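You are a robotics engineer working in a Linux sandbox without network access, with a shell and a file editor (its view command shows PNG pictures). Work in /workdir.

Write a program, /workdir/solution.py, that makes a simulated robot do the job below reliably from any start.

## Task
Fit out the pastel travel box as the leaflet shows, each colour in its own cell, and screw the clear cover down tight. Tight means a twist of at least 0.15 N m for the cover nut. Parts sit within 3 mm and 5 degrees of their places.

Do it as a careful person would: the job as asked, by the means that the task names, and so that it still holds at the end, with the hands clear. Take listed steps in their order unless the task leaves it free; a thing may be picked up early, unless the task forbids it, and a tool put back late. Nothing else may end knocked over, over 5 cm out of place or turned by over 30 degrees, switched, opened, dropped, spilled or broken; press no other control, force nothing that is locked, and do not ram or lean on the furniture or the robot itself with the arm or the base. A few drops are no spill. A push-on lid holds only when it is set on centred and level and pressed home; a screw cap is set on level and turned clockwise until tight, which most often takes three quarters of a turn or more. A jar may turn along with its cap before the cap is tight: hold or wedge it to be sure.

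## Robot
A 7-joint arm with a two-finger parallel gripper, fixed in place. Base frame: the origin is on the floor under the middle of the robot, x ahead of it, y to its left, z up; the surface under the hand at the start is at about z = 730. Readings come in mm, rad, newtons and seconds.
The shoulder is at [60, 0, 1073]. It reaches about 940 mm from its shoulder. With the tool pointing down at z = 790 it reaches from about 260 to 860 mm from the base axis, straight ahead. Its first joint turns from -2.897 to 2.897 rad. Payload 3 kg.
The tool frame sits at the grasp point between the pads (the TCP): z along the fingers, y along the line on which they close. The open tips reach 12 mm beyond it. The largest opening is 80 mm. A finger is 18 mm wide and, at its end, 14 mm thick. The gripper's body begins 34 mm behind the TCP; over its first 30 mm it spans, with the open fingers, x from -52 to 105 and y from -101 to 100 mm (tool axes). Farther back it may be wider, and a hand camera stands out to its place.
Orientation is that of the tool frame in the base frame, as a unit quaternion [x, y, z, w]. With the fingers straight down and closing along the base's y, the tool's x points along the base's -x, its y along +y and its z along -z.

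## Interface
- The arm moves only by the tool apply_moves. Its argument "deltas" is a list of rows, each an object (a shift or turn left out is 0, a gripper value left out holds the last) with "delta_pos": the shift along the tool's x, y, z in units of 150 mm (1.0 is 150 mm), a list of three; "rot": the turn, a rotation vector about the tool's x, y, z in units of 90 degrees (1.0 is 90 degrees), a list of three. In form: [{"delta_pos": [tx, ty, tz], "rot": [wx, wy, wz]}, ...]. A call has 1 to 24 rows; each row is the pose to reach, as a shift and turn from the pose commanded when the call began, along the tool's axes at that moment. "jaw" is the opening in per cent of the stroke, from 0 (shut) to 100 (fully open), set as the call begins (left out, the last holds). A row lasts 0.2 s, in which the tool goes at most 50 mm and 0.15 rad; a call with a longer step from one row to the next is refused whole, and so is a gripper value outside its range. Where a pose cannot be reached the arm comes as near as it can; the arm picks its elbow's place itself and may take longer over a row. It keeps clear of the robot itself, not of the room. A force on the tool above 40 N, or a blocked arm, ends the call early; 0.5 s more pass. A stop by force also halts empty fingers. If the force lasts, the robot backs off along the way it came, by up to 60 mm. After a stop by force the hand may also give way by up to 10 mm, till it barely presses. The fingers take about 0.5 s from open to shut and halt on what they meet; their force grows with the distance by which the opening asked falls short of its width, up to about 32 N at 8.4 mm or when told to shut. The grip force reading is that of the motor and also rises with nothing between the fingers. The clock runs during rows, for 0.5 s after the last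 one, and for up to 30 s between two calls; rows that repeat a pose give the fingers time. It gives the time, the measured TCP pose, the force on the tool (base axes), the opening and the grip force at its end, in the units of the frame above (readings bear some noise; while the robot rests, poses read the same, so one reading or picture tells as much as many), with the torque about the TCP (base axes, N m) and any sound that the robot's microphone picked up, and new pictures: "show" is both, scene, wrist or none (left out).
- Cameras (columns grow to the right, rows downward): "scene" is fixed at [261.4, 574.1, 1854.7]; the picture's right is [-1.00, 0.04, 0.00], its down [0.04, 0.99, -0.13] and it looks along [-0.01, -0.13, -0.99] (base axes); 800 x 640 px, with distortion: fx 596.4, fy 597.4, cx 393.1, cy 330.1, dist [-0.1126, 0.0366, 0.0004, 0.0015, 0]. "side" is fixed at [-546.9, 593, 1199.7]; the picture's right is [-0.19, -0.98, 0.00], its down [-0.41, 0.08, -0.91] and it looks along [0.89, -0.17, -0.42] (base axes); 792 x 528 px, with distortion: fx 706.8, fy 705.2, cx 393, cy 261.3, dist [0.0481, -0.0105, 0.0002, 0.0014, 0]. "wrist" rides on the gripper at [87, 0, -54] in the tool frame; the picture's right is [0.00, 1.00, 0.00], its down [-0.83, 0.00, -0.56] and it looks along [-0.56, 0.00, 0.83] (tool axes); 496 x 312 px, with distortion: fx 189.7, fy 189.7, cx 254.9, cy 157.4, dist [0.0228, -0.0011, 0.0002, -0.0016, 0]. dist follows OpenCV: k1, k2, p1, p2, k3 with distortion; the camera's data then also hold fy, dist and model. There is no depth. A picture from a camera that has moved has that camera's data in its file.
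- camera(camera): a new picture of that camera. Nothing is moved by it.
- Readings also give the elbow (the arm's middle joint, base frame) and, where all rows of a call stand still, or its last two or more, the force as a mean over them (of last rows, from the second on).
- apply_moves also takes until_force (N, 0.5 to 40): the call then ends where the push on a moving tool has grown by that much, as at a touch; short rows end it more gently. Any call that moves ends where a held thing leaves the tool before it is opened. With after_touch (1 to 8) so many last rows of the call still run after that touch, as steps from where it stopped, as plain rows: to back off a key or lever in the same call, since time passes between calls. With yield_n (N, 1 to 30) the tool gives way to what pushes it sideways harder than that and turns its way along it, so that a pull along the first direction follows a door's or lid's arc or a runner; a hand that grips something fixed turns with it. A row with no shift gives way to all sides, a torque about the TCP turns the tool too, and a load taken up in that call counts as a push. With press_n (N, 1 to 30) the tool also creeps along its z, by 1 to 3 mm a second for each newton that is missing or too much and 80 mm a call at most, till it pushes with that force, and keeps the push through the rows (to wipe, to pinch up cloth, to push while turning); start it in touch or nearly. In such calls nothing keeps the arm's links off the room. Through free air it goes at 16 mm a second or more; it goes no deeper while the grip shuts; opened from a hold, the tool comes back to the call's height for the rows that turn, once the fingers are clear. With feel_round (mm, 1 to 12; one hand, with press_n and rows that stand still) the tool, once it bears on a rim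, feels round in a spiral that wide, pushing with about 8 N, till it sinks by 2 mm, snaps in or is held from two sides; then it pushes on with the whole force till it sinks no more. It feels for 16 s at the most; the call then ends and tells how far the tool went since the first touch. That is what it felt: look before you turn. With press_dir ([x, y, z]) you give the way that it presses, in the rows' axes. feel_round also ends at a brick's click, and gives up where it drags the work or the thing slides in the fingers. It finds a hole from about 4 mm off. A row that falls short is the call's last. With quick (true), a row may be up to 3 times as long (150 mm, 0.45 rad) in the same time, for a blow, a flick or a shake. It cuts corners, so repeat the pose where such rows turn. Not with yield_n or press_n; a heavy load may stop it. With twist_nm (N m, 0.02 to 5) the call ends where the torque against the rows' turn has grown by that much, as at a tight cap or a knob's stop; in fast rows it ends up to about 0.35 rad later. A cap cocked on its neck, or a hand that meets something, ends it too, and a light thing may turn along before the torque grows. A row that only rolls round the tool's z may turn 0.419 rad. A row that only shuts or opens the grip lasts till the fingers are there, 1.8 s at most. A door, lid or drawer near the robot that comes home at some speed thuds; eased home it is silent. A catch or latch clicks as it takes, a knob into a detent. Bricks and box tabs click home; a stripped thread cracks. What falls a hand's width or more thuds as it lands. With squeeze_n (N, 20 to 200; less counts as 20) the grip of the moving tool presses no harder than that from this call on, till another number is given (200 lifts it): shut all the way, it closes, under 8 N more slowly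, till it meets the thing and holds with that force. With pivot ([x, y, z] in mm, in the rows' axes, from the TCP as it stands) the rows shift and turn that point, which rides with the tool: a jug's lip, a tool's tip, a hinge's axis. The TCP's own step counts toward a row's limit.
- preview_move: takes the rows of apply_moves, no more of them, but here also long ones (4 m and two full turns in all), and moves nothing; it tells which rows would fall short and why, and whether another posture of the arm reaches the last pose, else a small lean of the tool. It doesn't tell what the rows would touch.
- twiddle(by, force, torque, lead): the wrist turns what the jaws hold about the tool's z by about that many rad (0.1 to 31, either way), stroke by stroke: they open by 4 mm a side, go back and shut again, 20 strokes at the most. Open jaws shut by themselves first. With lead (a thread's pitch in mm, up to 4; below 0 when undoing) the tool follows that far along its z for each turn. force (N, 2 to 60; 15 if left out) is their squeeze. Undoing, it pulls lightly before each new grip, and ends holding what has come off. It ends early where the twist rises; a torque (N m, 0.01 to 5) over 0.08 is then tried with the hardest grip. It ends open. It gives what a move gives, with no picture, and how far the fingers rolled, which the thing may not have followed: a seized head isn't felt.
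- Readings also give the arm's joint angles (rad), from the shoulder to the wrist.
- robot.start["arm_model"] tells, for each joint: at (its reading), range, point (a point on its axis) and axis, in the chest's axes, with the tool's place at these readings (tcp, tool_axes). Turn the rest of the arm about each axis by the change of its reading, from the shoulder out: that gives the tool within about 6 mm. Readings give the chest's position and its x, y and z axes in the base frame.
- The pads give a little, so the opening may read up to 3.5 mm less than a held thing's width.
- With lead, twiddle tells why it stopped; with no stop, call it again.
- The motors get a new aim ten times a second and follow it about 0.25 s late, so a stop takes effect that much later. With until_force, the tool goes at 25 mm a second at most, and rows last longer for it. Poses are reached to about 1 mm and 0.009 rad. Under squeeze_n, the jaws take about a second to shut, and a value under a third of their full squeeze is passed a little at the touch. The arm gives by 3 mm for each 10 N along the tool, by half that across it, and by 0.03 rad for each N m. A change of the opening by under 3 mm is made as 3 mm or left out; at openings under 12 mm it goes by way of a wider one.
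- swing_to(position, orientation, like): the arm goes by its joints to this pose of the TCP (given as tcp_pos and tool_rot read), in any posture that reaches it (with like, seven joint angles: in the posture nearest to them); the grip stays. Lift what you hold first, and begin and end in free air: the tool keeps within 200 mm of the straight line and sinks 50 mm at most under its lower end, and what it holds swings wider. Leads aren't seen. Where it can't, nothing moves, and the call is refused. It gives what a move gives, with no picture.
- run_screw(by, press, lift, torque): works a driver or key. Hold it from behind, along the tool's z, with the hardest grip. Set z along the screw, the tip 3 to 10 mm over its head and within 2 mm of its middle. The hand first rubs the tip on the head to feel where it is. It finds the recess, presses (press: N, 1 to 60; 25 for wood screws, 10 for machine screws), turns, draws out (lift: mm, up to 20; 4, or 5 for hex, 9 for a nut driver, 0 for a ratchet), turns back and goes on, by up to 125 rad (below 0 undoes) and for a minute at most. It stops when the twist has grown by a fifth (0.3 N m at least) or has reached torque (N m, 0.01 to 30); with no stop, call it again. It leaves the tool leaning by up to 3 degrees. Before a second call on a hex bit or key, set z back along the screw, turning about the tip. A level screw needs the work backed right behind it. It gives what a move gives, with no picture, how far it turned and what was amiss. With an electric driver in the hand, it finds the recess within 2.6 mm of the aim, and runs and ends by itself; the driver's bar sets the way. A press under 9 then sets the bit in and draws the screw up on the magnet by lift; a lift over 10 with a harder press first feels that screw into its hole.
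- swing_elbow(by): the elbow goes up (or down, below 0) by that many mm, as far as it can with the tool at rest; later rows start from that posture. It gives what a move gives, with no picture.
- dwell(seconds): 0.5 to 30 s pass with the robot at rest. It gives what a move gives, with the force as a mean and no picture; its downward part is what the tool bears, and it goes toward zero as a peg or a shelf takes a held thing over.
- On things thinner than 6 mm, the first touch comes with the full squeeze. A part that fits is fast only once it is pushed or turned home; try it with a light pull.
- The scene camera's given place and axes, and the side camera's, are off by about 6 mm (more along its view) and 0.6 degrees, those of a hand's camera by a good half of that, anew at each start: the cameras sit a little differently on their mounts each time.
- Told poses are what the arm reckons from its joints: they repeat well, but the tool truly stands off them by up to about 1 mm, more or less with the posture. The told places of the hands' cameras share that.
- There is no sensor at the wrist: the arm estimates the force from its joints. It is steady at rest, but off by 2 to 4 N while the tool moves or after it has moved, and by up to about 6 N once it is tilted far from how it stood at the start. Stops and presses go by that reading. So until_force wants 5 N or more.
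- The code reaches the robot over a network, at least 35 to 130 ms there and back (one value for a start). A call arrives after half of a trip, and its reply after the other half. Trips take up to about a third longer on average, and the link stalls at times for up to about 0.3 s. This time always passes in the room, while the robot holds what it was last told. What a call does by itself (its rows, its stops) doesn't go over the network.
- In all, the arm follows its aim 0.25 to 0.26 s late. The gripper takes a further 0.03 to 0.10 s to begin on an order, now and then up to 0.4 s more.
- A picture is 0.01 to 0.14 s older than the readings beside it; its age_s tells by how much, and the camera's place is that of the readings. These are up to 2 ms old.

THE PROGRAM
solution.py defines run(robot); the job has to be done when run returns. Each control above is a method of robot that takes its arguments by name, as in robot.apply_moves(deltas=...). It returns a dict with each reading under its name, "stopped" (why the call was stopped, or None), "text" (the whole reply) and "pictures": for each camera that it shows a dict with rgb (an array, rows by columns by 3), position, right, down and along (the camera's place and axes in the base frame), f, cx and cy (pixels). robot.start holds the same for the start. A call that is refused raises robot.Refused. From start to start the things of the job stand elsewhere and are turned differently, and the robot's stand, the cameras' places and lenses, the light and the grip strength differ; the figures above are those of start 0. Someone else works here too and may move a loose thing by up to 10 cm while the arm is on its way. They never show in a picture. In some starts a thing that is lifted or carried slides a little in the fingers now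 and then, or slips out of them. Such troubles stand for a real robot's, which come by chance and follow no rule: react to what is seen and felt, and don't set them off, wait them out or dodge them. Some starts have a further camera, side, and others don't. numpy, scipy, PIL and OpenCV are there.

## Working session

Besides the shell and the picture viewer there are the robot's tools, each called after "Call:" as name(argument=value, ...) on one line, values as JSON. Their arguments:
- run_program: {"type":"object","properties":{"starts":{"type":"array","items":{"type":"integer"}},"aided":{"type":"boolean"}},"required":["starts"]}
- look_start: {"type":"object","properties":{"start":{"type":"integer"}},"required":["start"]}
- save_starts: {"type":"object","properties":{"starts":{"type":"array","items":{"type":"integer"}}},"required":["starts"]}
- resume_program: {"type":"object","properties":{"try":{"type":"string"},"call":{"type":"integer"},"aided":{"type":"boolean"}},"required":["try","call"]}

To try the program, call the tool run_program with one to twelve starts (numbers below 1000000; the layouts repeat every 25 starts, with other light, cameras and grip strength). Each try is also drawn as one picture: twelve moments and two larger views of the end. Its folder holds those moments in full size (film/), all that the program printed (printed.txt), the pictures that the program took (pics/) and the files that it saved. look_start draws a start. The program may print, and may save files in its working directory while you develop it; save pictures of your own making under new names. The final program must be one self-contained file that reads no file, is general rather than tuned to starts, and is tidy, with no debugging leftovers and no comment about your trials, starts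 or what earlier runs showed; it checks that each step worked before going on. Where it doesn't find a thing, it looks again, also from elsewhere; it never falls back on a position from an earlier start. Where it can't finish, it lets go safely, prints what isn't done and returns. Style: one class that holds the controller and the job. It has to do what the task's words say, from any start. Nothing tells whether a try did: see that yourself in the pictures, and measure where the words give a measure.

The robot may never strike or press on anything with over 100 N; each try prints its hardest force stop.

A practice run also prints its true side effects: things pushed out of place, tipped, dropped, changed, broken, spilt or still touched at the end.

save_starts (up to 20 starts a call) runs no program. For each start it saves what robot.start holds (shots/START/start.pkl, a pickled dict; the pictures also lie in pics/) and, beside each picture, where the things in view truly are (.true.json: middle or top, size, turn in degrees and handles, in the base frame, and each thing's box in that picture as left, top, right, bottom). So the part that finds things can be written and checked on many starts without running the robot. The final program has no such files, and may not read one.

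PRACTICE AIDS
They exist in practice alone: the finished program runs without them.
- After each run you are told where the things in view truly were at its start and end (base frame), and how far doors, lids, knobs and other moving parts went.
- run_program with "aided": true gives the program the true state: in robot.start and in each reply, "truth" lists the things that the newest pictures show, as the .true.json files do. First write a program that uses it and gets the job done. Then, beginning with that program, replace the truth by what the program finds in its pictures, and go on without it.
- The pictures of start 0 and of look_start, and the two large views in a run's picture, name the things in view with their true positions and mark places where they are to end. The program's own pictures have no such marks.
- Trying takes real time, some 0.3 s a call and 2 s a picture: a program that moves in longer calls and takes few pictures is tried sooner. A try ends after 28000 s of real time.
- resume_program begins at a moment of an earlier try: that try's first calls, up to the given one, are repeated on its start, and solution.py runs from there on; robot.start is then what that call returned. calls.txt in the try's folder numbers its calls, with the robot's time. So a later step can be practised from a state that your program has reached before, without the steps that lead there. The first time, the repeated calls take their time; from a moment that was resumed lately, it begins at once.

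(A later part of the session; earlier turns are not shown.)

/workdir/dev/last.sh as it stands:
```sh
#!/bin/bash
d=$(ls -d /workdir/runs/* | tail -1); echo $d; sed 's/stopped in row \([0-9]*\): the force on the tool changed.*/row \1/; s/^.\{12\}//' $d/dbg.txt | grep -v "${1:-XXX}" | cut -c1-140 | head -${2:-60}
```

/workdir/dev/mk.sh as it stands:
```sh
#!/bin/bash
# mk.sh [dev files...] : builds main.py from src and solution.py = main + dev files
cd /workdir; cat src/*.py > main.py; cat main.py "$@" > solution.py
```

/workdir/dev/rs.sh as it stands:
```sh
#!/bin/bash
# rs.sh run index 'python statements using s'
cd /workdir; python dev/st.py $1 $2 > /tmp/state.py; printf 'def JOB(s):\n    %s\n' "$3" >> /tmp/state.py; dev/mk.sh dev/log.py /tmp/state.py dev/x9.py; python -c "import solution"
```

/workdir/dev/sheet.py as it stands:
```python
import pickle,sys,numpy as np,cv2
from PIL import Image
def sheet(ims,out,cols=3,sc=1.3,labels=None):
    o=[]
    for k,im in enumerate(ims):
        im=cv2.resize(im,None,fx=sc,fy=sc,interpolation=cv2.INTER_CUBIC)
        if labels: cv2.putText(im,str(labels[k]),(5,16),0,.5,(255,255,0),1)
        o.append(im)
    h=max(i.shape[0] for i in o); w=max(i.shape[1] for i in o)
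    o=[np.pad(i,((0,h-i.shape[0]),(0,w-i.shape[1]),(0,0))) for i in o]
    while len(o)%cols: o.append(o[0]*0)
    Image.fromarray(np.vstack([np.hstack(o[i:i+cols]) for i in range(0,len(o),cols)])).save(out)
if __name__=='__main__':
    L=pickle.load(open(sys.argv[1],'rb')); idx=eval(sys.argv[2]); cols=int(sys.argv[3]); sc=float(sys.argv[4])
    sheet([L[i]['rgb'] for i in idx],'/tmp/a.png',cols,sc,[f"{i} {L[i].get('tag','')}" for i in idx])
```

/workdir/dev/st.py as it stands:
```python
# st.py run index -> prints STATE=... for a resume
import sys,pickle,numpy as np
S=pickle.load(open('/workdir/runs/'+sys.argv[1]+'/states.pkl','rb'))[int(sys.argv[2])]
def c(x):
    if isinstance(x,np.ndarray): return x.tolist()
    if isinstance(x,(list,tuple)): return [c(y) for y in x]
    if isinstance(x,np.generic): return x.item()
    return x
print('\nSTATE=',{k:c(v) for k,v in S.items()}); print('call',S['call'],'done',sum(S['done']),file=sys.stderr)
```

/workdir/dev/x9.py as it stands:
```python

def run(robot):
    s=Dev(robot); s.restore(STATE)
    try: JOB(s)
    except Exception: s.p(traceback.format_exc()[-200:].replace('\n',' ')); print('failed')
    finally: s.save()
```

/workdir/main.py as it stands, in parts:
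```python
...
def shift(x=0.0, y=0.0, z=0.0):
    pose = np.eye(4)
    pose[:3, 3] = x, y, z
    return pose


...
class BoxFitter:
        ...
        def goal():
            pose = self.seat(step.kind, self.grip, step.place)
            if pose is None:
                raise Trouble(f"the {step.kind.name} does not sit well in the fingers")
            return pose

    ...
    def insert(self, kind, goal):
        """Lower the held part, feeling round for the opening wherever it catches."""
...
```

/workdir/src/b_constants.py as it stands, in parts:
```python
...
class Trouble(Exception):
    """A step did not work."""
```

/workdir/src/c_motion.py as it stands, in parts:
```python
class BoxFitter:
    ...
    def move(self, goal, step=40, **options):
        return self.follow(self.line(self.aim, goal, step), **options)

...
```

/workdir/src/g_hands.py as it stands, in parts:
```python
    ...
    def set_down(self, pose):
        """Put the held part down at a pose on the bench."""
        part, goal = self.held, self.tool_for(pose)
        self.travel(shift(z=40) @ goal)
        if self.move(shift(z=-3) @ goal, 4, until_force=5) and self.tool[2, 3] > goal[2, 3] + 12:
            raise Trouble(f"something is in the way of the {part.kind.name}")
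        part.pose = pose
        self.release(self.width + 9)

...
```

```bash
cd /workdir && cat src/h_job.py; cat runs/056_start104/dbg.txt | cut -c1-160 | tail -50
```

```text
    # ---- the job ----

    def present(self, step):
        """Bring the held part just over its place; give the tool pose that seats it."""
        def goal():
            pose = self.seat(step.kind, self.grip, step.place)
            if pose is None:
                raise Trouble(f"the {step.kind.name} does not sit well in the fingers")
            return pose

        def above(height):
            pose = goal()
            sunk = (self.box @ step.place - pose @ self.grip)[2, 3]
            return shift(z=step.kind.entry + height + sunk) @ pose

        turning = 1.5 if step.kind is COVER else 0.3
        self.measure_grip(self.watch_box(lambda: above(50)), (3, 0.4, 3, 0.3, 4, turning))
        for _ in range(3):
            if self.measure_grip(self.watch_box(lambda: above(0), 1), (2, 0.4, 2, 0.3, 3, turning)) < 2:
                break
        self.move(above(-4))
        return goal()

    def insert(self, kind, goal):
        """Lower the held part, feeling round for the opening wherever it catches."""
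        for reach in (0, 1.2, 1.2, 2, 2, 3):
            if reach:
                part, angles = self.aim @ self.grip, np.radians(np.arange(22) * 50)
                radii = reach * np.minimum(1, 0.3 + np.arange(22) / 14)
                sway = 0 if kind is NUT else np.degrees(0.7 / kind.half[0])
                path = [nudge((r * np.cos(a), r * np.sin(a), -2, 0, 0, sway * r * np.sin(a * 0.45)))
                        for a, r in zip(angles, radii)] + [shift(z=-2)]
                self.follow([part @ row @ inv(self.grip) for row in path])
            stopped = self.move(shift(z=goal[2, 3] - self.aim[2, 3] - 3) @ self.aim, 4, until_force=6)
            if self.width < 1.5:
                raise Trouble(f"the {kind.name} left the fingers")
            if not stopped or self.tool[2, 3] - goal[2, 3] < kind.slack:
                return
        self.move(shift(z=goal[2, 3] + kind.entry + 10 - self.aim[2, 3]) @ self.aim, 5)
        raise Trouble(f"the {kind.name} does not go in")

    def press(self, step, along):
        """Push on a divider's top with the shut fingers; give how far it stands proud."""
        poses = [self.box @ step.place @ shift(along, 0, 8) @ turn("z", yaw) @ DOWN @ shift(z=-TIP) for yaw in (0, 180)]
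        pose = min(filter(self.reaches, poses), key=lambda p: abs(self.attitude(p)[2] - self.attitude(self.aim)[2]))
        self.travel(shift(z=28) @ pose, opening=0)
        self.move(shift(z=14) @ pose)
        self.move(shift(z=-4) @ pose, 2.5, until_force=8)
        proud = self.tool[2, 3] - pose[2, 3]
        self.move(shift(z=28) @ pose)
        return proud

    def deviation(self, step):
        """Take a close look at a fitted part; give its pose relative to its place."""
        kind, yaw = step.kind, azimuth((inv(self.bench) @ self.aim)[:3, 0])
        view = self.watch_box(lambda: self.vantage((self.box @ step.place)[:3, 3], yaw, 110 + kind.half[0] / 2))
        place = self.box @ step.place
        if kind is PASTEL:
            score, pose = self.spot_in_cell(place, view)
            present = score > 0.24 and self.misfit(self.shade(kind, pose, [view]), step.colour) < 0.55
        else:
            hiding = [solid for solid in self.fixtures() if norm((solid[0] - place)[:3, 3]) > 1]
            pose, quality = self.fit(kind, place, [view], (3, 3, 0.4, 0.3, 0.3, min(3, 120 / kind.half[0])), hiding)
            present = quality > 0.27
        if not present:
            raise Trouble(f"the {step.name} is not in its place")
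        return inv(place) @ pose

    def align(self, step):
        """Check a pastel in its cell, and draw it to the middle under the finger tips if it lies off."""
        for distance, angle in ((1.4, 2.5), (1.6, 3), (2, 3.5), (2.3, 4)):
            error = self.deviation(step)
            if is_small(error, distance, angle):
                return
            top = self.box @ step.place @ shift(z=9.5)
            start = top @ shift(*error[:2, 3]) @ turn("z", azimuth(error[:3, 0]))
            touch = self.fingertip([shift(z=1.5) @ top], self.fixtures(), (90, 270))
            if touch is None:
                break
            self.drag(start @ touch, top @ touch)
        raise Trouble(f"the {step.name} does not lie straight")

    def wrench(self, way):
        """Give a nut three quarters of a turn; tell whether it stood so fast that its flats forced the fingers apart.

        That takes about twice the twist that counts as tight, and shows more clearly than the arm's torque does.
        """
        self.set_jaws(0)
        narrowest = self.width
        if narrowest < 20:
            raise Trouble("the fingers did not close on the nut")
        for _ in range(18):
            self.follow([self.aim @ turn("z", 15 * way)])
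            narrowest = min(narrowest, self.width)
            if self.width > narrowest + 1:
                return True
        self.set_jaws(NUT.opening)
        back = [self.aim @ turn("z", -way * angle) for angle in np.linspace(22.5, 270, 12)]
        self.follow(back + [back[-1] @ shift(z=0.75 * PITCH * way)])
        return False

    def tighten(self, step):
        """Screw a nut down till it is tight; if it binds before it is down, undo it a little and go on."""
        def over(height, way=1):
            bearing = self.attitude(self.box @ step.place @ DOWN)[1]
            return shift(*carry(self.box @ step.place, UP * height)) @ turn("z", bearing + 220 + 135 * way) @ DOWN

        proud, fast = 5, False
        for _ in range(8):
            view = self.watch_box(lambda: over(50), 4, NUT.opening)
            nut, quality = self.fit(NUT, self.box @ step.place @ shift(z=proud), [view], (0.3, 0.3, 3, 0, 0, 0))
            if quality < 0.3:
                raise Trouble("the nut is not on its stud")
            proud = max(0, (nut - self.box @ step.place)[2, 3])
            if fast and proud < 2.8:
                return
            way, strokes = (-1, 1) if fast else (1, 5)
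            self.travel(over(30, way))
            self.move(over(proud + 8.5, way), 5, until_force=8)
            fast = any(self.wrench(way) for _ in range(strokes)) and way > 0
            proud = (self.aim - self.box @ step.place)[2, 3] - 8.5
            self.release(NUT.opening)
        raise Trouble("the nut does not get tight")

    def choose(self, step):
        """The loose part for a step; of several, one in the box or else the one nearest to the leaflet."""
        parts = [part for part in self.parts if part.kind is step.kind and part.colour == step.colour]
        if not parts:
            raise Trouble(f"the {step.name} is not to be seen")
        return min(parts, key=lambda part: (not self.over_box(part.pose[:3, 3]),
                                            gaps([(part.pose, np.ones(3))], moved(self.bench, LEAFLET.solids)).min()))

    def fetch(self, step, part):
        """Take a part, setting it down and taking it anew till the grip is fit for its place."""
        for _ in range(5):
            self.make_way(part, step.place)
            if self.take(part, step.place):
                return
            if step.kind in DIVIDERS and abs(self.grip[1, 2]) > 0.7:
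                self.stand_up(step.place)
            else:
                self.park()
        raise Trouble(f"there is no good grip on the {step.name}")

    def bring(self, step, part):
        """Fetch a part and put it in its place. A nut that slips right down its stud is upside down."""
        for _ in range(3):
            self.fetch(step, part)
            goal = self.present(step)
            if step.kind is PASTEL:
                self.move(goal, 4, until_force=6)
            else:
                self.insert(step.kind, goal)
            if step.kind is not NUT or self.tool[2, 3] > goal[2, 3] + 3:
                part.pose = self.box @ step.place
                return self.release(step.kind.opening)
            self.rise(40)
            self.park()
            part.pose = part.pose @ turn("x", 180)
        raise Trouble("the nut does not catch its thread")

    def install(self, step):
        """Fit one part and check it. A pastel that is in its cell or a nut that is on its stud stays there."""
        kind, part = step.kind, self.choose(step)
        x, y, z = carry(inv(self.box @ step.place), part.pose[:3, 3])
        aside = max(abs(x), abs(y))
        if not (kind is PASTEL and aside < 10 and z < 3 or kind is NUT and aside < 4 and z < 12):
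            self.bring(step, part)
        if kind is NUT:
            self.tighten(step)
        if kind in DIVIDERS and max(abs(self.press(step, sign * kind.half[0] * 0.7)) for sign in (1, -1)) > 2:
            raise Trouble(f"the {step.name} is not home")
        if kind is PASTEL:
            self.align(step)
        elif not is_small(self.deviation(step), 3, 5):
            raise Trouble(f"the {step.name} is not in its place")
        self.parts = [other for other in self.parts if other is not part]
        step.done = True

    def recheck(self, step):
        """Look at a fitted pastel once more; one that has shifted is fitted again."""
        if not step.done:
            return self.install(step)
        step.done = False
        if not is_small(self.deviation(step), 2.3, 4):
            raise Trouble(f"the {step.name} has shifted")
        step.done = True

    def let_go(self):
        """Put down what is held and take the empty hand up."""
        if self.held and self.width > 1.5:
            self.rise(30)
            self.regain_box()
            self.park()
        elif self.held and self.held.kind is COVER:
            self.dropped = self.tool @ self.grip
        self.held = self.grip = None
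        self.set_jaws(min(80, self.width + 8))
        self.rise(60)

    def persist(self, action, step=None):
        """Try an action till it works, finding out anew where things are after each mishap."""
        for attempt in range(ATTEMPTS):
            try:
                if attempt and self.box is not None:
                    self.let_go()
                self.unwind()
                if attempt and step:
                    self.regain_box()
                    self.survey(step)
                return action(step) if step else action()
            except (Trouble, self.robot.Refused):
                if attempt == ATTEMPTS - 1:
                    raise

    def work(self):
        try:
            self.persist(self.find_box)
            self.persist(self.survey)
            for step in self.steps:
                for earlier in self.steps:
                    if step.kind is COVER and earlier.kind is PASTEL:
                        self.persist(self.recheck, earlier)
                self.persist(self.install, step)
            print("The box is fitted out and both nuts are tight.")
        except (Trouble, self.robot.Refused) as trouble:
            print(f"Stopped: {trouble}. Not done:", ", ".join(step.name for step in self.steps if not step.done))
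        try:
            self.let_go()
        except (Trouble, self.robot.Refused):
            self.move(shift(z=-150) @ self.aim, 4, until_force=5)
            self.release(min(80, self.width + 10))


def run(robot):
    BoxFitter(robot).work()
   0  276.1  == 1 short divider real 0
   2  284.8    locate [0]  [34.4 14.6 23.9 | 68.3 p12.1 r85.9] 0.59
   4  290.5    locate [0, 1]  [34.3 14.6 23.7 | 68.2 p11.9 r85.3] 0.6
   8  296.2    take [34.3 12.6 32.7 | -111.7 p-12.1 r4.1] gap 8.2 cost 4.2 direct False t 2.8 w 14.7 [0.4 0.0 9.4 | 180.0 p0.0 r-90.0]
   8  296.2    set down [160.0 -130.0 2.0 | 68.0 p0.0 r90.0]
  10  307.8    STOP [159.7 -129.3 13.2 | -112.0 p0.1 r0.1] F [ 0.4 -1.3  1.9] w 14.7 stopped in row 11: the force on the tool passed its limit at 40 N (the read
  15  315.2    locate [2] brown [-446.2 -26.6 1.3 | 168.4 p-0.0 r-0.0] 0.62
  17  316.5    locate [2, 3] brown [-446.3 -26.4 1.4 | 168.4 p-0.0 r-0.0] 0.55
  21  321.9    take [-446.2 -26.6 15.8 | -11.6 p0.0 r-0.0] gap 9.7 cost 0.0 direct True t 0.0 w 18.4 [-0.3 -0.0 14.3 | 180.0 p0.0 r0.0]
  21  321.9    set down [-200.0 -10.0 9.5 | 108.4 p0.0 r0.0]
  23  330.2    STOP [-199.3 -10.1 24.7 | -71.3 p0.2 r-0.1] F [0.1 0.2 3.3] w 18.4 stopped in row 11: the force on the tool changed by as much as was asked; the 
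  27  338.2    locate [4]  [158.8 -129.4 2.3 | 67.6 p-0.0 r90.0] 0.61
  29  347.2    locate [5]  [158.7 -129.5 2.3 | 67.7 p-0.0 r90.0] 0.6
  31  352.6    locate [5, 6]  [158.8 -129.4 2.6 | 67.8 p0.0 r90.0] 0.64
  35  357.9    take [158.7 -129.5 13.3 | -112.3 p0.0 r-0.0] gap 1.3 cost 7.3 direct False t 2.8 w 14.7 [0.1 0.0 10.8 | 180.0 p0.0 r-90.0]
  37  362.8    grip 7 [-0.1 0.8 10.4 | -179.9 p0.0 r-89.9] 0.62 0.6 1.0
  37  362.8    set down [-422.5 -21.0 2.0 | 90.0 p0.0 r90.0]
  39  367.2    STOP [-421.7 -20.9 13.2 | -90.0 p0.1 r-0.1] F [-0.1 -0.9  1.5] w 14.7 stopped in row 11: the force on the tool changed by as much as was asked; t
  41  369.5    push [-453.0 -21.0 5.3 | -0.0 p0.0 r0.0] [33. -0.  0.]
  44  377.5    STOP [-432.1 -21.3 5.9 | -0.2 p0.1 r-0.2] F [-0.4 -0.2  1. ] w 0.0 stopped in row 8: the force on the tool changed by as much as was asked; the c
  46  379.7    pushed 20.7
  48  384.6    locate [8]  [-422.6 -20.7 1.3 | -89.3 p2.5 r-6.7] 0.56
  50  388.5    locate [8, 9]  [-421.8 -21.0 -0.5 | -90.1 p-0.1 r1.7] 0.58
  52  391.3    locate [8, 10]  [-422.0 -21.0 -0.3 | -90.1 p0.0 r0.0] 0.55
  56  397.0    take [-423.4 -21.0 14.5 | -90.1 p-0.1 r-4.7] gap 3.1 cost 1.9 direct True t 1.3 w 2.8 [-0.5 -0.0 15.2 | 0.0 p0.0 r-0.0]
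  58  400.0    box [11] [-0.0 0.3 0.0 | -0.0 p0.0 r0.0] 0.73 0.72 
  58  400.0    grip 11 [-0.9 0.7 15.1 | 0.1 p-0.0 r0.0] 0.49 0.51 0.9
  60  401.4    box [12] [0.1 -0.1 0.0 | -0.0 p0.0 r0.0] 0.63 0.56 
  60  401.4    grip 12 [-0.7 0.7 15.1 | 0.1 p0.0 r0.0] 0.51 0.54 0.2
  61  402.3    goal [0.7 -0.7 32.1 | -89.9 p0.0 r-0.0] off [0.1 -0.2 -25.0 | 0.1 p-0.1 r0.0]
  62  404.8    STOP [1.2 -0.7 31.8 | -90.0 p-0.0 r-0.1] F [-1.4  0.4  2.1] w 2.8 stopped in row 8: the force on the tool changed by as much as was asked; the co
  67  411.4    STOP [0.3 40.9 36.9 | -90.0 p-0.0 r-0.1] F [-0.2  0.4  1.4] w 0.0 stopped in row 8: the force on the tool changed by as much as was asked; the co
  68  412.1    proud -0.1
  71  416.6    STOP [0.3 -41.1 37.2 | -90.0 p-0.0 r-0.1] F [-0.4 -1.8  2.4] w 0.0 stopped in row 8: the force on the tool changed by as much as was asked; the c
  72  417.3    proud 0.2
  74  418.9    box [13] [-0.1 -0.1 0.0 | 0.0 p0.0 r0.0] 0.7 0.7 
  74  418.9    inspect 13 [-0.8 -0.6 -0.0 | -0.0 p0.0 r-0.0] 0.69 
```

```bash
cd /workdir && cat dev/ed.py && python - <<'E'
import sys; sys.path.insert(0,'dev')
p='src/g_hands.py'; s=open(p).read()
old='''        if self.move(shift(z=-3) @ goal, 4, until_force=5) and self.tool[2, 3] > goal[2, 3] + 12:
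            raise Trouble(f"something is in the way of the {part.kind.name}")
'''
new='''        stopped = any(self.move(shift(z=z) @ goal, step, until_force=5) for z, step in ((5, 4), (-2, 1.5)))
        if stopped and self.tool[2, 3] > goal[2, 3] + 12:
            raise Trouble(f"something is in the way of the {part.kind.name}")
'''
assert old in s; open(p,'w').write(s.replace(old,new))
E
dev/rs.sh 055_start100 4 's.persist(s.install,s.steps[3])'
```

```text
def sub(path,old,new,n=1):
    path='/workdir/'+path; s=open(path).read(); assert old in s,(path,old); open(path,'w').write(s.replace(old,new) if n==0 else s.replace(old,new,n))
def between(path,a,b,new):
    path='/workdir/'+path; s=open(path).read(); i=s.index(a); j=s.index(b,i+1) if b else len(s); open(path,'w').write(s[:i]+new+s[j:])call 228 done 3
```

Call:
resume_program(try="055_start100", call=228)

```text
start 100: the program ran to its end; ended at 611 s after 87 calls; force stops 0; side effects: none; picture: runs/057_start100/film.png
truly, at the start (base frame, mm): pastel travel box middle [429.0, 387.0, 764.0], turned -45.0 degrees; short divider middle [203.0, 771.0, 745.0], turned 126.0 degrees; short divider middle [448.0, 571.0, 747.0], turned -45.0 degrees; short divider middle [593.0, 404.0, 747.0], turned -45.0 degrees; long divider middle [327.0, 284.0, 747.0], turned -45.0 degrees; long divider middle [352.0, 310.0, 747.0], turned -45.0 degrees; jumbo pastel middle [215.0, 587.0, 748.0], turned -46.0 degrees; jumbo pastel middle [98.0, 517.0, 748.0], turned 58.0 degrees; jumbo pastel middle [150.0, 436.0, 748.0], turned 30.0 degrees; jumbo pastel middle [122.0, 667.0, 748.0], turned -89.0 degrees; jumbo pastel middle [51.0, 560.0, 748.0], turned 67.0 degrees; jumbo pastel middle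 [375.0, 713.0, 748.0], turned -93.0 degrees; jumbo pastel middle [175.0, 634.0, 748.0], turned 51.0 degrees; jumbo pastel middle [315.0, 571.0, 748.0], turned -49.0 degrees; jumbo pastel middle [186.0, 525.0, 748.0], turned -101.0 degrees; jumbo pastel middle [273.0, 696.0, 748.0], turned -106.0 degrees
truly, at the end (base frame, mm): pastel travel box middle [431.0, 389.0, 764.0], turned -45.0 degrees; short divider middle [483.0, 351.0, 755.0], turned 45.0 degrees; short divider middle [392.0, 441.0, 755.0], turned -135.0 degrees; short divider middle [438.0, 396.0, 755.0], turned 45.0 degrees; long divider middle [327.0, 284.0, 747.0], turned -45.0 degrees; long divider middle [451.0, 409.0, 755.0], turned -45.0 degrees; jumbo pastel middle [215.0, 587.0, 748.0], turned -46.0 degrees; jumbo pastel middle [98.0, 517.0, 748.0], turned 58.0 degrees; jumbo pastel middle [150.0, 436.0, 748.0], turned 30.0 degrees; jumbo pastel middle [259.0, 528.0, 748.0], turned -119.0 degrees; jumbo pastel middle [51.0, 560.0, 748.0], turned 67.0 degrees; jumbo pastel middle [375.0, 713.0, 748.0], turned -93.0 degrees; jumbo pastel middle [175.0, 634.0, 748.0], turned 51.0 degrees; jumbo pastel middle [315.0, 571.0, 748.0], turned -49.0 degrees; jumbo pastel middle [186.0, 525.0, 748.0], turned -101.0 degrees; jumbo pastel middle [273.0, 696.0, 748.0], turned -106.0 degrees
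```

```bash
cd /workdir && dev/last.sh 'box \[\|grip \|STOP' 70; dev/rs.sh 055_start112 6 's.persist(s.install,s.steps[4])'
```

```text
/workdir/runs/057_start100
 == 3 long divider real 0
   locate [0]  [-0.0 -28.1 33.0 | 173.0 p0.2 r-87.5] 0.62
   locate [0, 1]  [-0.1 -27.9 32.8 | 173.0 p0.2 r-89.7] 0.58
   take [10.1 -27.7 41.9 | -7.0 p-0.2 r8.5] gap 3.2 cost 4.7 direct False t 4.7 w 14.9 [-9.8 0.0 9.4 | 180.0 p0.0 r90.0]
   set down [380.0 30.0 2.0 | 83.0 p0.0 r-90.0]
   locate [2] pink [-416.0 -27.7 6.4 | 135.5 p10.5 r0.0] 0.73
   locate [2, 3] pink [-415.5 -27.8 9.6 | 135.7 p-0.0 r-0.0] 0.62
   locate [2, 4] pink [-415.1 -27.8 8.5 | 135.9 p2.8 r-1.9] 0.62
   locate [2, 5] pink [-415.2 -27.9 8.5 | 135.7 p3.1 r-1.0] 0.63
   take [-414.9 -28.6 23.0 | -44.1 p-2.8 r-1.9] gap 9.9 cost 0.0 direct True t 0.0 w 18.2 [0.3 -0.0 14.5 | 180.0 p0.0 r0.0]
   set down [-220.0 -30.0 9.5 | 105.7 p0.0 r0.0]
   locate [6]  [379.4 32.0 2.3 | 83.1 p0.1 r-90.0] 0.67
   locate [7]  [379.3 31.7 3.6 | 83.2 p-0.1 r-88.6] 0.68
   locate [7, 8]  [379.6 31.6 2.6 | 83.2 p0.1 r-90.0] 0.63
   take [385.5 81.3 14.5 | -96.8 p0.1 r1.4] gap 1.8 cost 7.6 direct False t 1.6 w 14.9 [49.6 0.0 10.5 | 180.0 p0.0 r90.0]
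   set down [-422.9 70.0 2.0 | -90.0 p0.0 r-90.0]
   push [-453.4 70.0 5.3 | -0.0 p0.0 r0.0] [33. -0.  0.]
   pushed 20.6
   locate [10]  [-424.3 71.5 -0.4 | -90.3 p-0.8 r-16.9] 0.68
   locate [10, 11]  [-423.8 72.6 0.9 | -90.1 p-0.1 r-14.6] 0.38
   take [-429.8 25.3 14.1 | -90.3 p-0.8 r-7.1] gap 3.4 cost 3.2 direct True t 1.7 w 3.0 [-45.3 -0.0 13.8 | 0.0 p0.0 r-0.0]
   goal [-43.9 18.1 31.1 | -179.9 p-0.2 r-0.0] off [0.2 0.2 -25.3 | -0.2 p-0.0 r0.1]
   proud 0.2
   proud 0.1
   inspect 14 [0.4 0.1 0.0 | -0.0 p0.0 r0.0] 0.72 call 311 done 4
```

Call:
resume_program(try="055_start112", call=311)

```text
start 112: the program ran to its end; ended at 1317 s after 411 calls; force stops 0; side effects: none; picture: runs/058_start112/film.png
truly, at the start (base frame, mm): pastel travel box middle [465.0, 422.0, 764.0], turned -45.0 degrees; short divider middle [400.0, 763.0, 747.0], turned -95.0 degrees; short divider middle [521.0, 547.0, 747.0], turned -45.0 degrees; short divider middle [629.0, 439.0, 747.0], turned -45.0 degrees; long divider middle [392.0, 265.0, 747.0], turned 123.0 degrees; long divider middle [387.0, 345.0, 747.0], turned -45.0 degrees; jumbo pastel middle [268.0, 414.0, 748.0], turned -48.0 degrees; jumbo pastel middle [130.0, 794.0, 739.0], turned -49.0 degrees; jumbo pastel middle [333.0, 595.0, 748.0], turned -113.0 degrees; jumbo pastel middle [204.0, 555.0, 748.0], turned 15.0 degrees; jumbo pastel middle [134.0, 525.0, 748.0], turned 176.0 degrees; jumbo pastel middle [363.0, 663.0, 748.0], turned 104.0 degrees; jumbo pastel middle [212.0, 730.0, 748.0], turned -129.0 degrees; jumbo pastel middle [281.0, 762.0, 748.0], turned -144.0 degrees; jumbo pastel middle [49.0, 710.0, 739.0], turned -176.0 degrees; jumbo pastel middle [229.0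, 820.0, 739.0], turned -123.0 degrees
truly, at the end (base frame, mm): pastel travel box middle [478.0, 446.0, 764.0], turned -40.0 degrees; short divider middle [533.0, 413.0, 755.0], turned -130.0 degrees; short divider middle [434.0, 494.0, 755.0], turned 50.0 degrees; short divider middle [484.0, 454.0, 755.0], turned 50.0 degrees; long divider middle [127.0, 690.0, 732.0], turned 45.0 degrees; long divider middle [496.0, 468.0, 755.0], turned -40.0 degrees; jumbo pastel middle [268.0, 414.0, 748.0], turned -48.0 degrees; jumbo pastel middle [352.0, 337.0, 748.0], turned -49.0 degrees; jumbo pastel middle [333.0, 595.0, 748.0], turned -113.0 degrees; jumbo pastel middle [635.0, 337.0, 748.0], turned 45.0 degrees; jumbo pastel middle [492.0, 310.0, 748.0], turned 146.0 degrees; jumbo pastel middle [363.0, 663.0, 748.0], turned 104.0 degrees; jumbo pastel middle [493.0, 223.0, 748.0], turned -159.0 degrees; jumbo pastel middle [381.0, 365.0, 748.0], turned -54.0 degrees; jumbo pastel middle [395.0, 294.0, 748.0], turned -145.0 degrees; jumbo pastel middle [225.0, 493.0, 748.0], turned -63.0 degrees
failed
```

```bash
cd /workdir && cat runs/058*/printed.txt | tail -5; dev/last.sh 'box \[\|grip \|STOP\|locate' 120
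```

```text
failed
/workdir/runs/058_start112
 == 4 long divider real 0
   take [-13.1 -35.9 41.2 | -0.0 p-0.1 r-0.6] gap 4.3 cost 4.1 direct False t 5.3 w 15.1 [-0.3 0.0 9.3 | 0.0 p0.0 r90.0]
   set down [0.0 -90.0 2.0 | 0.2 p0.0 r-90.0]
   take [-497.8 16.2 15.4 | -3.8 p-10.0 r0.0] gap 10.3 cost 0.7 direct True t 0.0 w 18.2 [0.7 -0.0 14.4 | -0.0 p-10.0 r-0.0]
   set down [-20.0 -150.0 9.5 | -3.8 p0.0 r0.0]
   take [-395.6 28.7 23.2 | -84.2 p-3.1 r-0.1] gap 10.7 cost 0.1 direct True t 0.0 w 18.2 [0.0 -0.0 14.6 | 180.0 p0.0 r0.0]
   set down [160.0 -130.0 9.5 | 66.0 p0.0 r0.0]
   take [-447.4 100.7 18.9 | -76.8 p-20.0 r-0.0] gap 4.5 cost 3.1 direct True t 0.3 w 18.2 [2.1 -0.0 18.2 | 180.0 p20.0 r0.0]
   set down [-220.0 -130.0 9.5 | 161.7 p0.0 r0.0]
   take [-496.7 -100.3 12.9 | 49.3 p-0.6 r-0.2] gap 9.0 cost 0.1 direct True t 0.0 w 18.2 [-0.1 -0.0 14.8 | 0.0 p0.0 r-0.0]
   set down [40.0 -150.0 9.5 | 79.8 p0.0 r0.0]
   take [9.5 -90.9 13.4 | 0.1 p-0.0 r-0.0] gap 1.4 cost 7.4 direct False t 3.0 w 15.0 [-9.4 0.0 11.1 | 0.0 p0.0 r90.0]
   set down [-422.5 -60.0 2.0 | -90.0 p0.0 r-90.0]
   push [-453.0 -60.0 5.3 | -0.0 p0.0 r0.0] [33. -0.  0.]
   pushed 7.5
   no grasp [-427.0 -59.7 -5.6 | -90.2 p0.1 r-88.6] 2.2
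   take [-423.7 -106.0 14.7 | -90.0 p0.0 r-3.0] gap 3.1 cost 1.9 direct True t 2.2 w 40.0 
   TROUBLE the hand cannot get at the long divider
 == recover
 regain 16 [-0.5 -0.7 0.0 | -0.1 p0.0 r0.0]
 survey 16 to pic 40
     long divider 0.56 [-427.4 -59.9 -5.1 | 89.8 p0.2 r77.9]
     cover 0.69 [283.0 -0.1 2.8 | 89.8 p0.0 r0.0]
     orange 0.72 [-19.6 -150.1 9.3 | -3.4 p0.0 r-0.1]
     red 0.72 [-214.7 18.9 9.7 | 111.3 p0.0 r0.1]
     purple 0.69 [-369.2 101.0 9.7 | 81.1 p0.0 r0.0]
     green 0.68 [-307.0 -171.2 9.8 | 41.2 p-0.0 r-0.1]
     brown 0.7 [-198.9 -86.1 9.7 | 149.8 p0.0 r0.0]
     teal 0.7 [-241.1 88.6 9.8 | 148.9 p0.0 r-0.1]
     blue 0.65 [160.3 -130.5 9.7 | 66.2 p-0.0 r-0.1]
     yellow 0.64 [-133.0 -154.9 9.7 | -2.6 p0.0 r-0.1]
     pink 0.64 [-277.8 -100.4 9.7 | 60.0 p-0.0 r-0.1]
     black 0.65 [-211.3 -184.1 9.8 | 173.2 p0.0 r0.1]
     grey 0.6 [-219.3 -129.4 9.5 | 160.9 p0.0 r0.0]
     white 0.48 [40.8 -150.4 9.2 | 79.8 p-0.1 r-0.0]
     nut 0.71 [388.0 -48.3 6.8 | -0.0 p0.0 r0.0]
     nut 0.62 [427.9 30.2 1.5 | -179.7 p53.2 r-0.0]
 == 4 long divider real 268
   no grasp [-427.4 -59.9 -5.1 | 89.8 p0.2 r77.9] 1.8
   take [-369.7 99.3 23.8 | -98.9 p-10.0 r0.0] gap 10.4 cost 0.8 direct True t 0.0 w 18.2 [1.2 -0.0 14.9 | 180.0 p10.0 r0.0]
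   set down [-20.0 -110.0 9.5 | 171.2 p0.0 r0.0]
   no grasp [-427.5 -59.5 -6.3 | 89.7 p0.0 r90.0] 1.2
   take [-306.4 -171.1 24.0 | 40.9 p-0.0 r-0.0] gap 12.0 cost 0.1 direct True t 0.0 w 18.2 [-0.3 -0.0 14.3 | 0.0 p0.0 r-0.0]
   set down [100.0 -70.0 9.5 | 11.1 p0.0 r0.0]
   no grasp [-427.6 -59.3 -6.2 | 89.7 p0.0 r90.0] 2.1
   take [-278.2 -100.1 23.9 | -120.1 p0.0 r-0.0] gap 10.8 cost 0.1 direct True t 0.0 w 18.2 [0.3 -0.0 14.7 | 180.0 p0.0 r0.0]
   set down [180.0 50.0 9.5 | 90.2 p0.0 r0.0]
   no grasp [-427.6 -59.5 -6.3 | 89.7 p0.0 r90.0] 1.6
   no grasp [-427.6 -59.5 -6.2 | 89.7 p0.1 r90.0] 2.2
   take [-278.2 -100.1 23.9 | -120.1 p0.0 r-0.0] gap 10.8 cost 0.1 direct True t 2.2 w 40.3 
   TROUBLE the hand cannot get at the long divider
 == recover
 regain 51 [0.2 0.7 0.0 | 0.1 p0.0 r0.0]
 survey 16 to pic 75
     long divider 0.56 [-427.5 -59.9 -4.9 | 89.7 p0.2 r76.4]
     cover 0.68 [283.1 0.0 2.9 | 89.8 p0.0 r0.0]
     purple 0.75 [-19.0 -110.3 9.2 | 171.0 p-0.0 r0.1]
     orange 0.73 [-19.6 -150.1 9.3 | -3.5 p0.0 r-0.1]
     green 0.71 [98.6 -70.1 9.4 | 11.7 p0.0 r-0.1]
     red 0.7 [-214.8 19.1 9.5 | 112.0 p0.0 r0.1]
     brown 0.71 [-199.1 -86.3 9.5 | 150.0 p0.0 r0.1]
     blue 0.66 [160.2 -130.5 9.6 | 66.3 p-0.0 r-0.1]
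     yellow 0.64 [-133.2 -155.1 9.7 | -2.5 p0.0 r-0.1]
     teal 0.63 [-241.5 89.1 9.5 | 149.1 p0.1 r-0.1]
     pink 0.58 [180.7 49.5 9.1 | 89.7 p-0.0 r-0.1]
     black 0.59 [-211.5 -184.1 9.8 | 173.1 p0.0 r0.1]
     grey 0.59 [-219.5 -129.7 9.3 | 161.8 p0.0 r0.0]
     white 0.53 [40.8 -150.2 9.6 | 79.8 p-0.1 r-0.0]
     nut 0.66 [387.9 -48.2 7.0 | -0.0 p0.0 r0.0]
     nut 0.63 [427.8 30.3 1.9 | -179.8 p52.6 r0.0]
 == 4 long divider real 463
   no grasp [-427.5 -59.9 -4.9 | 89.7 p0.2 r76.4] 1.8
   no grasp [-427.8 -59.6 -6.2 | 89.7 p0.0 r90.0] 1.9
   take [-278.3 -100.2 23.9 | -120.1 p0.0 r-0.0] gap 10.8 cost 0.1 direct True t 1.9 w 40.3 
   TROUBLE the hand cannot get at the long divider
 == recover
 regain 77 [-0.1 -0.4 0.0 | -0.0 p0.0 r0.0]
 survey 16 to pic 101
     long divider 0.57 [-427.6 -59.7 -4.7 | 89.8 p0.2 r76.8]
     cover 0.69 [283.0 0.2 2.9 | 89.9 p0.0 r-0.0]
     red 0.76 [-214.9 18.9 9.6 | 111.4 p0.0 r0.1]
     orange 0.75 [-19.6 -150.0 9.6 | -3.4 p-0.0 r-0.1]
     purple 0.74 [-19.0 -110.3 9.5 | 171.1 p-0.0 r0.1]
     green 0.71 [98.7 -70.0 9.2 | 11.2 p0.0 r-0.1]
     brown 0.72 [-199.1 -86.1 9.6 | 150.2 p0.0 r0.0]
     yellow 0.69 [-133.1 -155.0 9.8 | -2.3 p0.0 r-0.1]
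     blue 0.68 [160.3 -130.6 9.6 | 66.1 p-0.0 r-0.1]
     pink 0.63 [180.6 49.5 9.3 | 89.7 p0.0 r-0.1]
     teal 0.66 [-241.8 89.4 9.5 | 148.8 p0.1 r-0.1]
     black 0.65 [-211.5 -184.3 9.7 | 173.0 p0.0 r0.1]
     grey 0.58 [-219.5 -129.5 9.3 | 161.5 p0.0 r0.0]
     white 0.5 [40.7 -150.5 9.3 | 79.8 p-0.1 r-0.0]
     nut 0.67 [387.9 -48.0 7.0 | 0.0 p0.0 r-0.0]
     nut 0.65 [427.9 30.3 1.3 | 179.7 p52.5 r0.0]
 == 4 long divider real 555
   no grasp [-427.6 -59.7 -4.7 | 89.8 p0.2 r76.8] 1.9
   no grasp [-427.5 -59.6 -6.3 | 89.7 p0.0 r90.0] 2.1
   take [-278.3 -100.1 23.9 | -120.1 p0.0 r-0.0] gap 10.8 cost 0.1 direct True t 2.1 w 40.3 
   TROUBLE the hand cannot get at the long divider
 == recover
 regain 103 [0.2 0.2 0.0 | 0.0 p0.0 r0.0]
 survey 16 to pic 127
     long divider 0.57 [-427.7 -59.9 -5.0 | 89.7 p0.3 r76.7]
     cover 0.71 [283.1 0.1 3.0 | 89.8 p0.0 r0.0]
     purple 0.74 [-18.9 -110.2 9.6 | 170.9 p-0.0 r0.1]
     orange 0.72 [-19.3 -149.9 9.7 | -3.4 p0.0 r-0.1]
     red 0.71 [-215.0 19.0 9.6 | 111.5 p0.0 r0.0]
     green 0.7 [98.5 -70.0 9.4 | 11.5 p0.0 r-0.1]
     blue 0.69 [160.3 -130.6 9.7 | 66.1 p-0.0 r-0.1]
     yellow 0.68 [-132.9 -154.9 9.8 | -2.4 p0.0 r-0.1]
     brown 0.69 [-198.9 -86.1 9.7 | 150.3 p0.0 r0.0]
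     teal 0.66 [-241.7 89.2 9.3 | 149.5 p0.0 r-0.1]
     pink 0.61 [180.7 49.4 9.2 | 89.8 p0.0 r-0.1]
     black 0.64 [-211.3 -184.2 9.8 | 173.0 p0.0 r0.1]
     grey 0.53 [-219.2 -129.5 9.5 | 161.8 p0.0 r0.0]
     white 0.47 [40.7 -150.3 9.4 | 80.1 p-0.1 r-0.0]
     nut 0.74 [388.0 -48.2 7.2 | 0.0 p0.0 r-0.0]
     nut 0.66 [427.8 30.1 1.7 | -178.9 p52.5 r-0.0]
 == 4 long divider real 643
   no grasp [-427.7 -59.9 -5.0 | 89.7 p0.3 r76.7] 1.3
```

View /workdir/runs/058_start112/film.png

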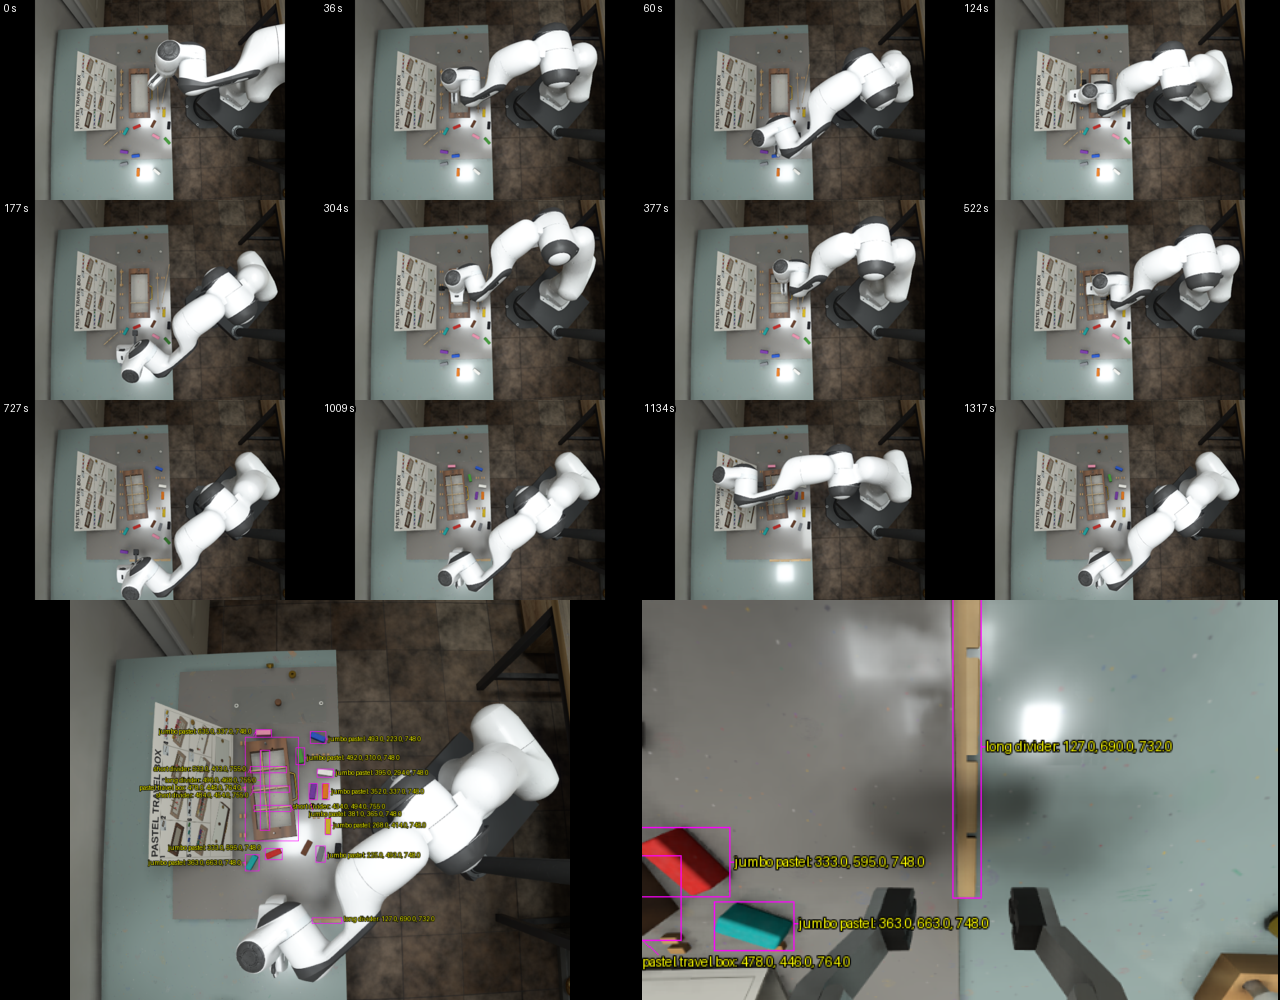

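```bash
cd /workdir && sed -n '28,60p' runs/058*/dbg.txt | cut -c1-170; ls runs/058*/pics | head -20; cat dev/off.py | head -70
```

```text
  73  654.9    locate [12]  [-0.5 -90.9 2.4 | 0.1 p-0.0 r-90.0] 0.69
  75  660.3    locate [12, 13]  [-0.3 -90.6 2.4 | 0.0 p-0.2 r-90.0] 0.69
  79  665.4    take [9.5 -90.9 13.4 | 0.1 p-0.0 r-0.0] gap 1.4 cost 7.4 direct False t 3.0 w 15.0 [-9.4 0.0 11.1 | 0.0 p0.0 r90.0]
  81  669.1    grip 14 [-10.3 -0.5 10.5 | -0.1 p0.1 r90.0] 0.67 0.67 1.2
  81  669.1    set down [-422.5 -60.0 2.0 | -90.0 p0.0 r-90.0]
  86  677.2    push [-453.0 -60.0 5.3 | -0.0 p0.0 r0.0] [33. -0.  0.]
  89  684.3    STOP [-443.2 -46.6 5.4 | -5.2 p0.1 r-0.0] F [-2.6 -0.1 -1.3] w 0.0 stopped in row 4: the force on the tool changed by as much as was asked; the commanded p
  91  686.4    pushed 7.5
  93  690.6    locate [15]  [-427.0 -59.7 -5.6 | -90.2 p0.1 r-88.6] 0.66
  93  690.6    no grasp [-427.0 -59.7 -5.6 | -90.2 p0.1 r-88.6] 2.2
  93  690.6    take [-423.7 -106.0 14.7 | -90.0 p0.0 r-3.0] gap 3.1 cost 1.9 direct True t 2.2 w 40.0 
  93  690.6    TROUBLE the hand cannot get at the long divider
  93  690.6  == recover
  97  698.9  box [16] [-0.5 -0.7 0.0 | -0.1 p0.0 r0.0] 0.71 0.71 
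  97  698.9  box [16] [-0.5 -0.7 0.0 | -0.1 p0.0 r0.0] 0.71 0.72 
  97  698.9  regain 16 [-0.5 -0.7 0.0 | -0.1 p0.0 r0.0]
 145  762.4  survey 16 to pic 40
 145  762.4      long divider 0.56 [-427.4 -59.9 -5.1 | 89.8 p0.2 r77.9]
 145  762.4      cover 0.69 [283.0 -0.1 2.8 | 89.8 p0.0 r0.0]
 145  762.4      orange 0.72 [-19.6 -150.1 9.3 | -3.4 p0.0 r-0.1]
 145  762.4      red 0.72 [-214.7 18.9 9.7 | 111.3 p0.0 r0.1]
 145  762.4      purple 0.69 [-369.2 101.0 9.7 | 81.1 p0.0 r0.0]
 145  762.4      green 0.68 [-307.0 -171.2 9.8 | 41.2 p-0.0 r-0.1]
 145  762.4      brown 0.7 [-198.9 -86.1 9.7 | 149.8 p0.0 r0.0]
 145  762.4      teal 0.7 [-241.1 88.6 9.8 | 148.9 p0.0 r-0.1]
 145  762.4      blue 0.65 [160.3 -130.5 9.7 | 66.2 p-0.0 r-0.1]
 145  762.4      yellow 0.64 [-133.0 -154.9 9.7 | -2.6 p0.0 r-0.1]
 145  762.4      pink 0.64 [-277.8 -100.4 9.7 | 60.0 p-0.0 r-0.1]
 145  762.4      black 0.65 [-211.3 -184.1 9.8 | 173.2 p0.0 r0.1]
 145  762.4      grey 0.6 [-219.3 -129.4 9.5 | 160.9 p0.0 r0.0]
 145  762.4      white 0.48 [40.8 -150.4 9.2 | 79.8 p-0.1 r-0.0]
 145  762.4      nut 0.71 [388.0 -48.3 6.8 | -0.0 p0.0 r0.0]
 145  762.4      nut 0.62 [427.9 30.2 1.5 | -179.7 p53.2 r-0.0]
349_wrist.json
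349_wrist.png
351_wrist.json
351_wrist.png
354_wrist.json
354_wrist.png
365_wrist.json
365_wrist.png
367_wrist.json
367_wrist.png
379_wrist.json
379_wrist.png
381_wrist.json
381_wrist.png
383_wrist.json
383_wrist.png
395_wrist.json
395_wrist.png
397_wrist.json
397_wrist.png
import sys,pickle,json,glob,time; sys.path.insert(0,'/workdir'); sys.path.insert(0,'/workdir/dev')
from main import *
from sheet import sheet
np.set_printoptions(precision=1,suppress=True,linewidth=200)
KN={k.name:k for k in KINDS}
def load(path):
    if not path.startswith('/'): path='/workdir/runs/'+path
    D=pickle.load(open(path+'/log.pkl','rb')); f=BoxFitter(SimpleNamespace(start=D['start'])); f.path=path
    f.box,f.bench,f.lens=D['box'],D['bench'],D['lens']; V=[]; f.aim=f.tool
    if 'leaflet' in D: f.bench=D['leaflet']@shift(19.3,-152.6)
    for i,l in enumerate(D['log']):
        f.tool=l['tool']; f.width=l['width']; v=f.view_of(l,l['cam']=='wrist'); v.tag=l['tag']; v.truth=l['truth']; v.n=i; v.rgb=l['rgb']; v.l=l; V.append(v)
    f.D=D
    if 'white' in D: f.white=D['white']
    else: w=np.median(f.colours(V[2:12],f.box@shift(z=9),(110,35)),0); f.white=w/w.mean()
    return f,V
def state(f,i):
    S=pickle.load(open(f.path+'/states.pkl','rb'))[i]; f.box,f.aim=S['box'],S['aim']
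    for t,d in zip(f.steps,S['done']): t.done=d
    f.parts=[SimpleNamespace(kind=KN[n],colour=c,pose=p,quality=q) for n,c,p,q in S['parts']]
def at(f,v):
    f.tool=f.aim=v.l['tool']; f.width=v.l['width']; f.box=v.l['box']; f.grip=v.l['grip']; f.held=v.l['held'] and SimpleNamespace(kind=KN[v.l['held']],colour=None)
    for t,d in zip(f.steps,v.l['done']): t.done=d
def truths(V):
    T=[]
    for v in V:
        for t in v.truth or []:
            if not any(u['name']==t['name'] and norm(np.subtract(u['centre'],t['centre']))<8 for u in T): T.append(t)
    return T
def fmt(L): return f"[{L[0,3]:.1f} {L[1,3]:.1f} {L[2,3]:.1f} | {azimuth(L[:3,0]):.1f} p{np.degrees(np.arcsin(np.clip(L[2,0],-1,1))):.1f} r{np.degrees(np.arctan2(L[2,1],abs(L[2,2]))):.1f}]"
def loc(s,T): return fmt(inv(s.bench)@T)
def draw(f,v,items,sc=2):
    im=cv2.resize(v.rgb,None,fx=sc,fy=sc,interpolation=cv2.INTER_CUBIC)
    for kind,pose in items:
        e=kind.edges; c=inv(pose)@f.eye(v); fa=(np.einsum("nfk,nk->nf", e[:, 4:], c[:3, 3] - e[:, 0]) > 0).any(1)
        px,ok=f.sight(v,carry(pose,e[:,0]))
        for p in px[ok&fa]: cv2.circle(im,tuple(np.round(((p+.5)*sc-.5)*16).astype(int)),10,(0,255,0),-1,cv2.LINE_AA,4)
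    return im
RUNS={int(p.split('start')[1]):p for p in sorted(glob.glob('/workdir/runs/009_*')+glob.glob('/workdir/runs/010_*'))}
```

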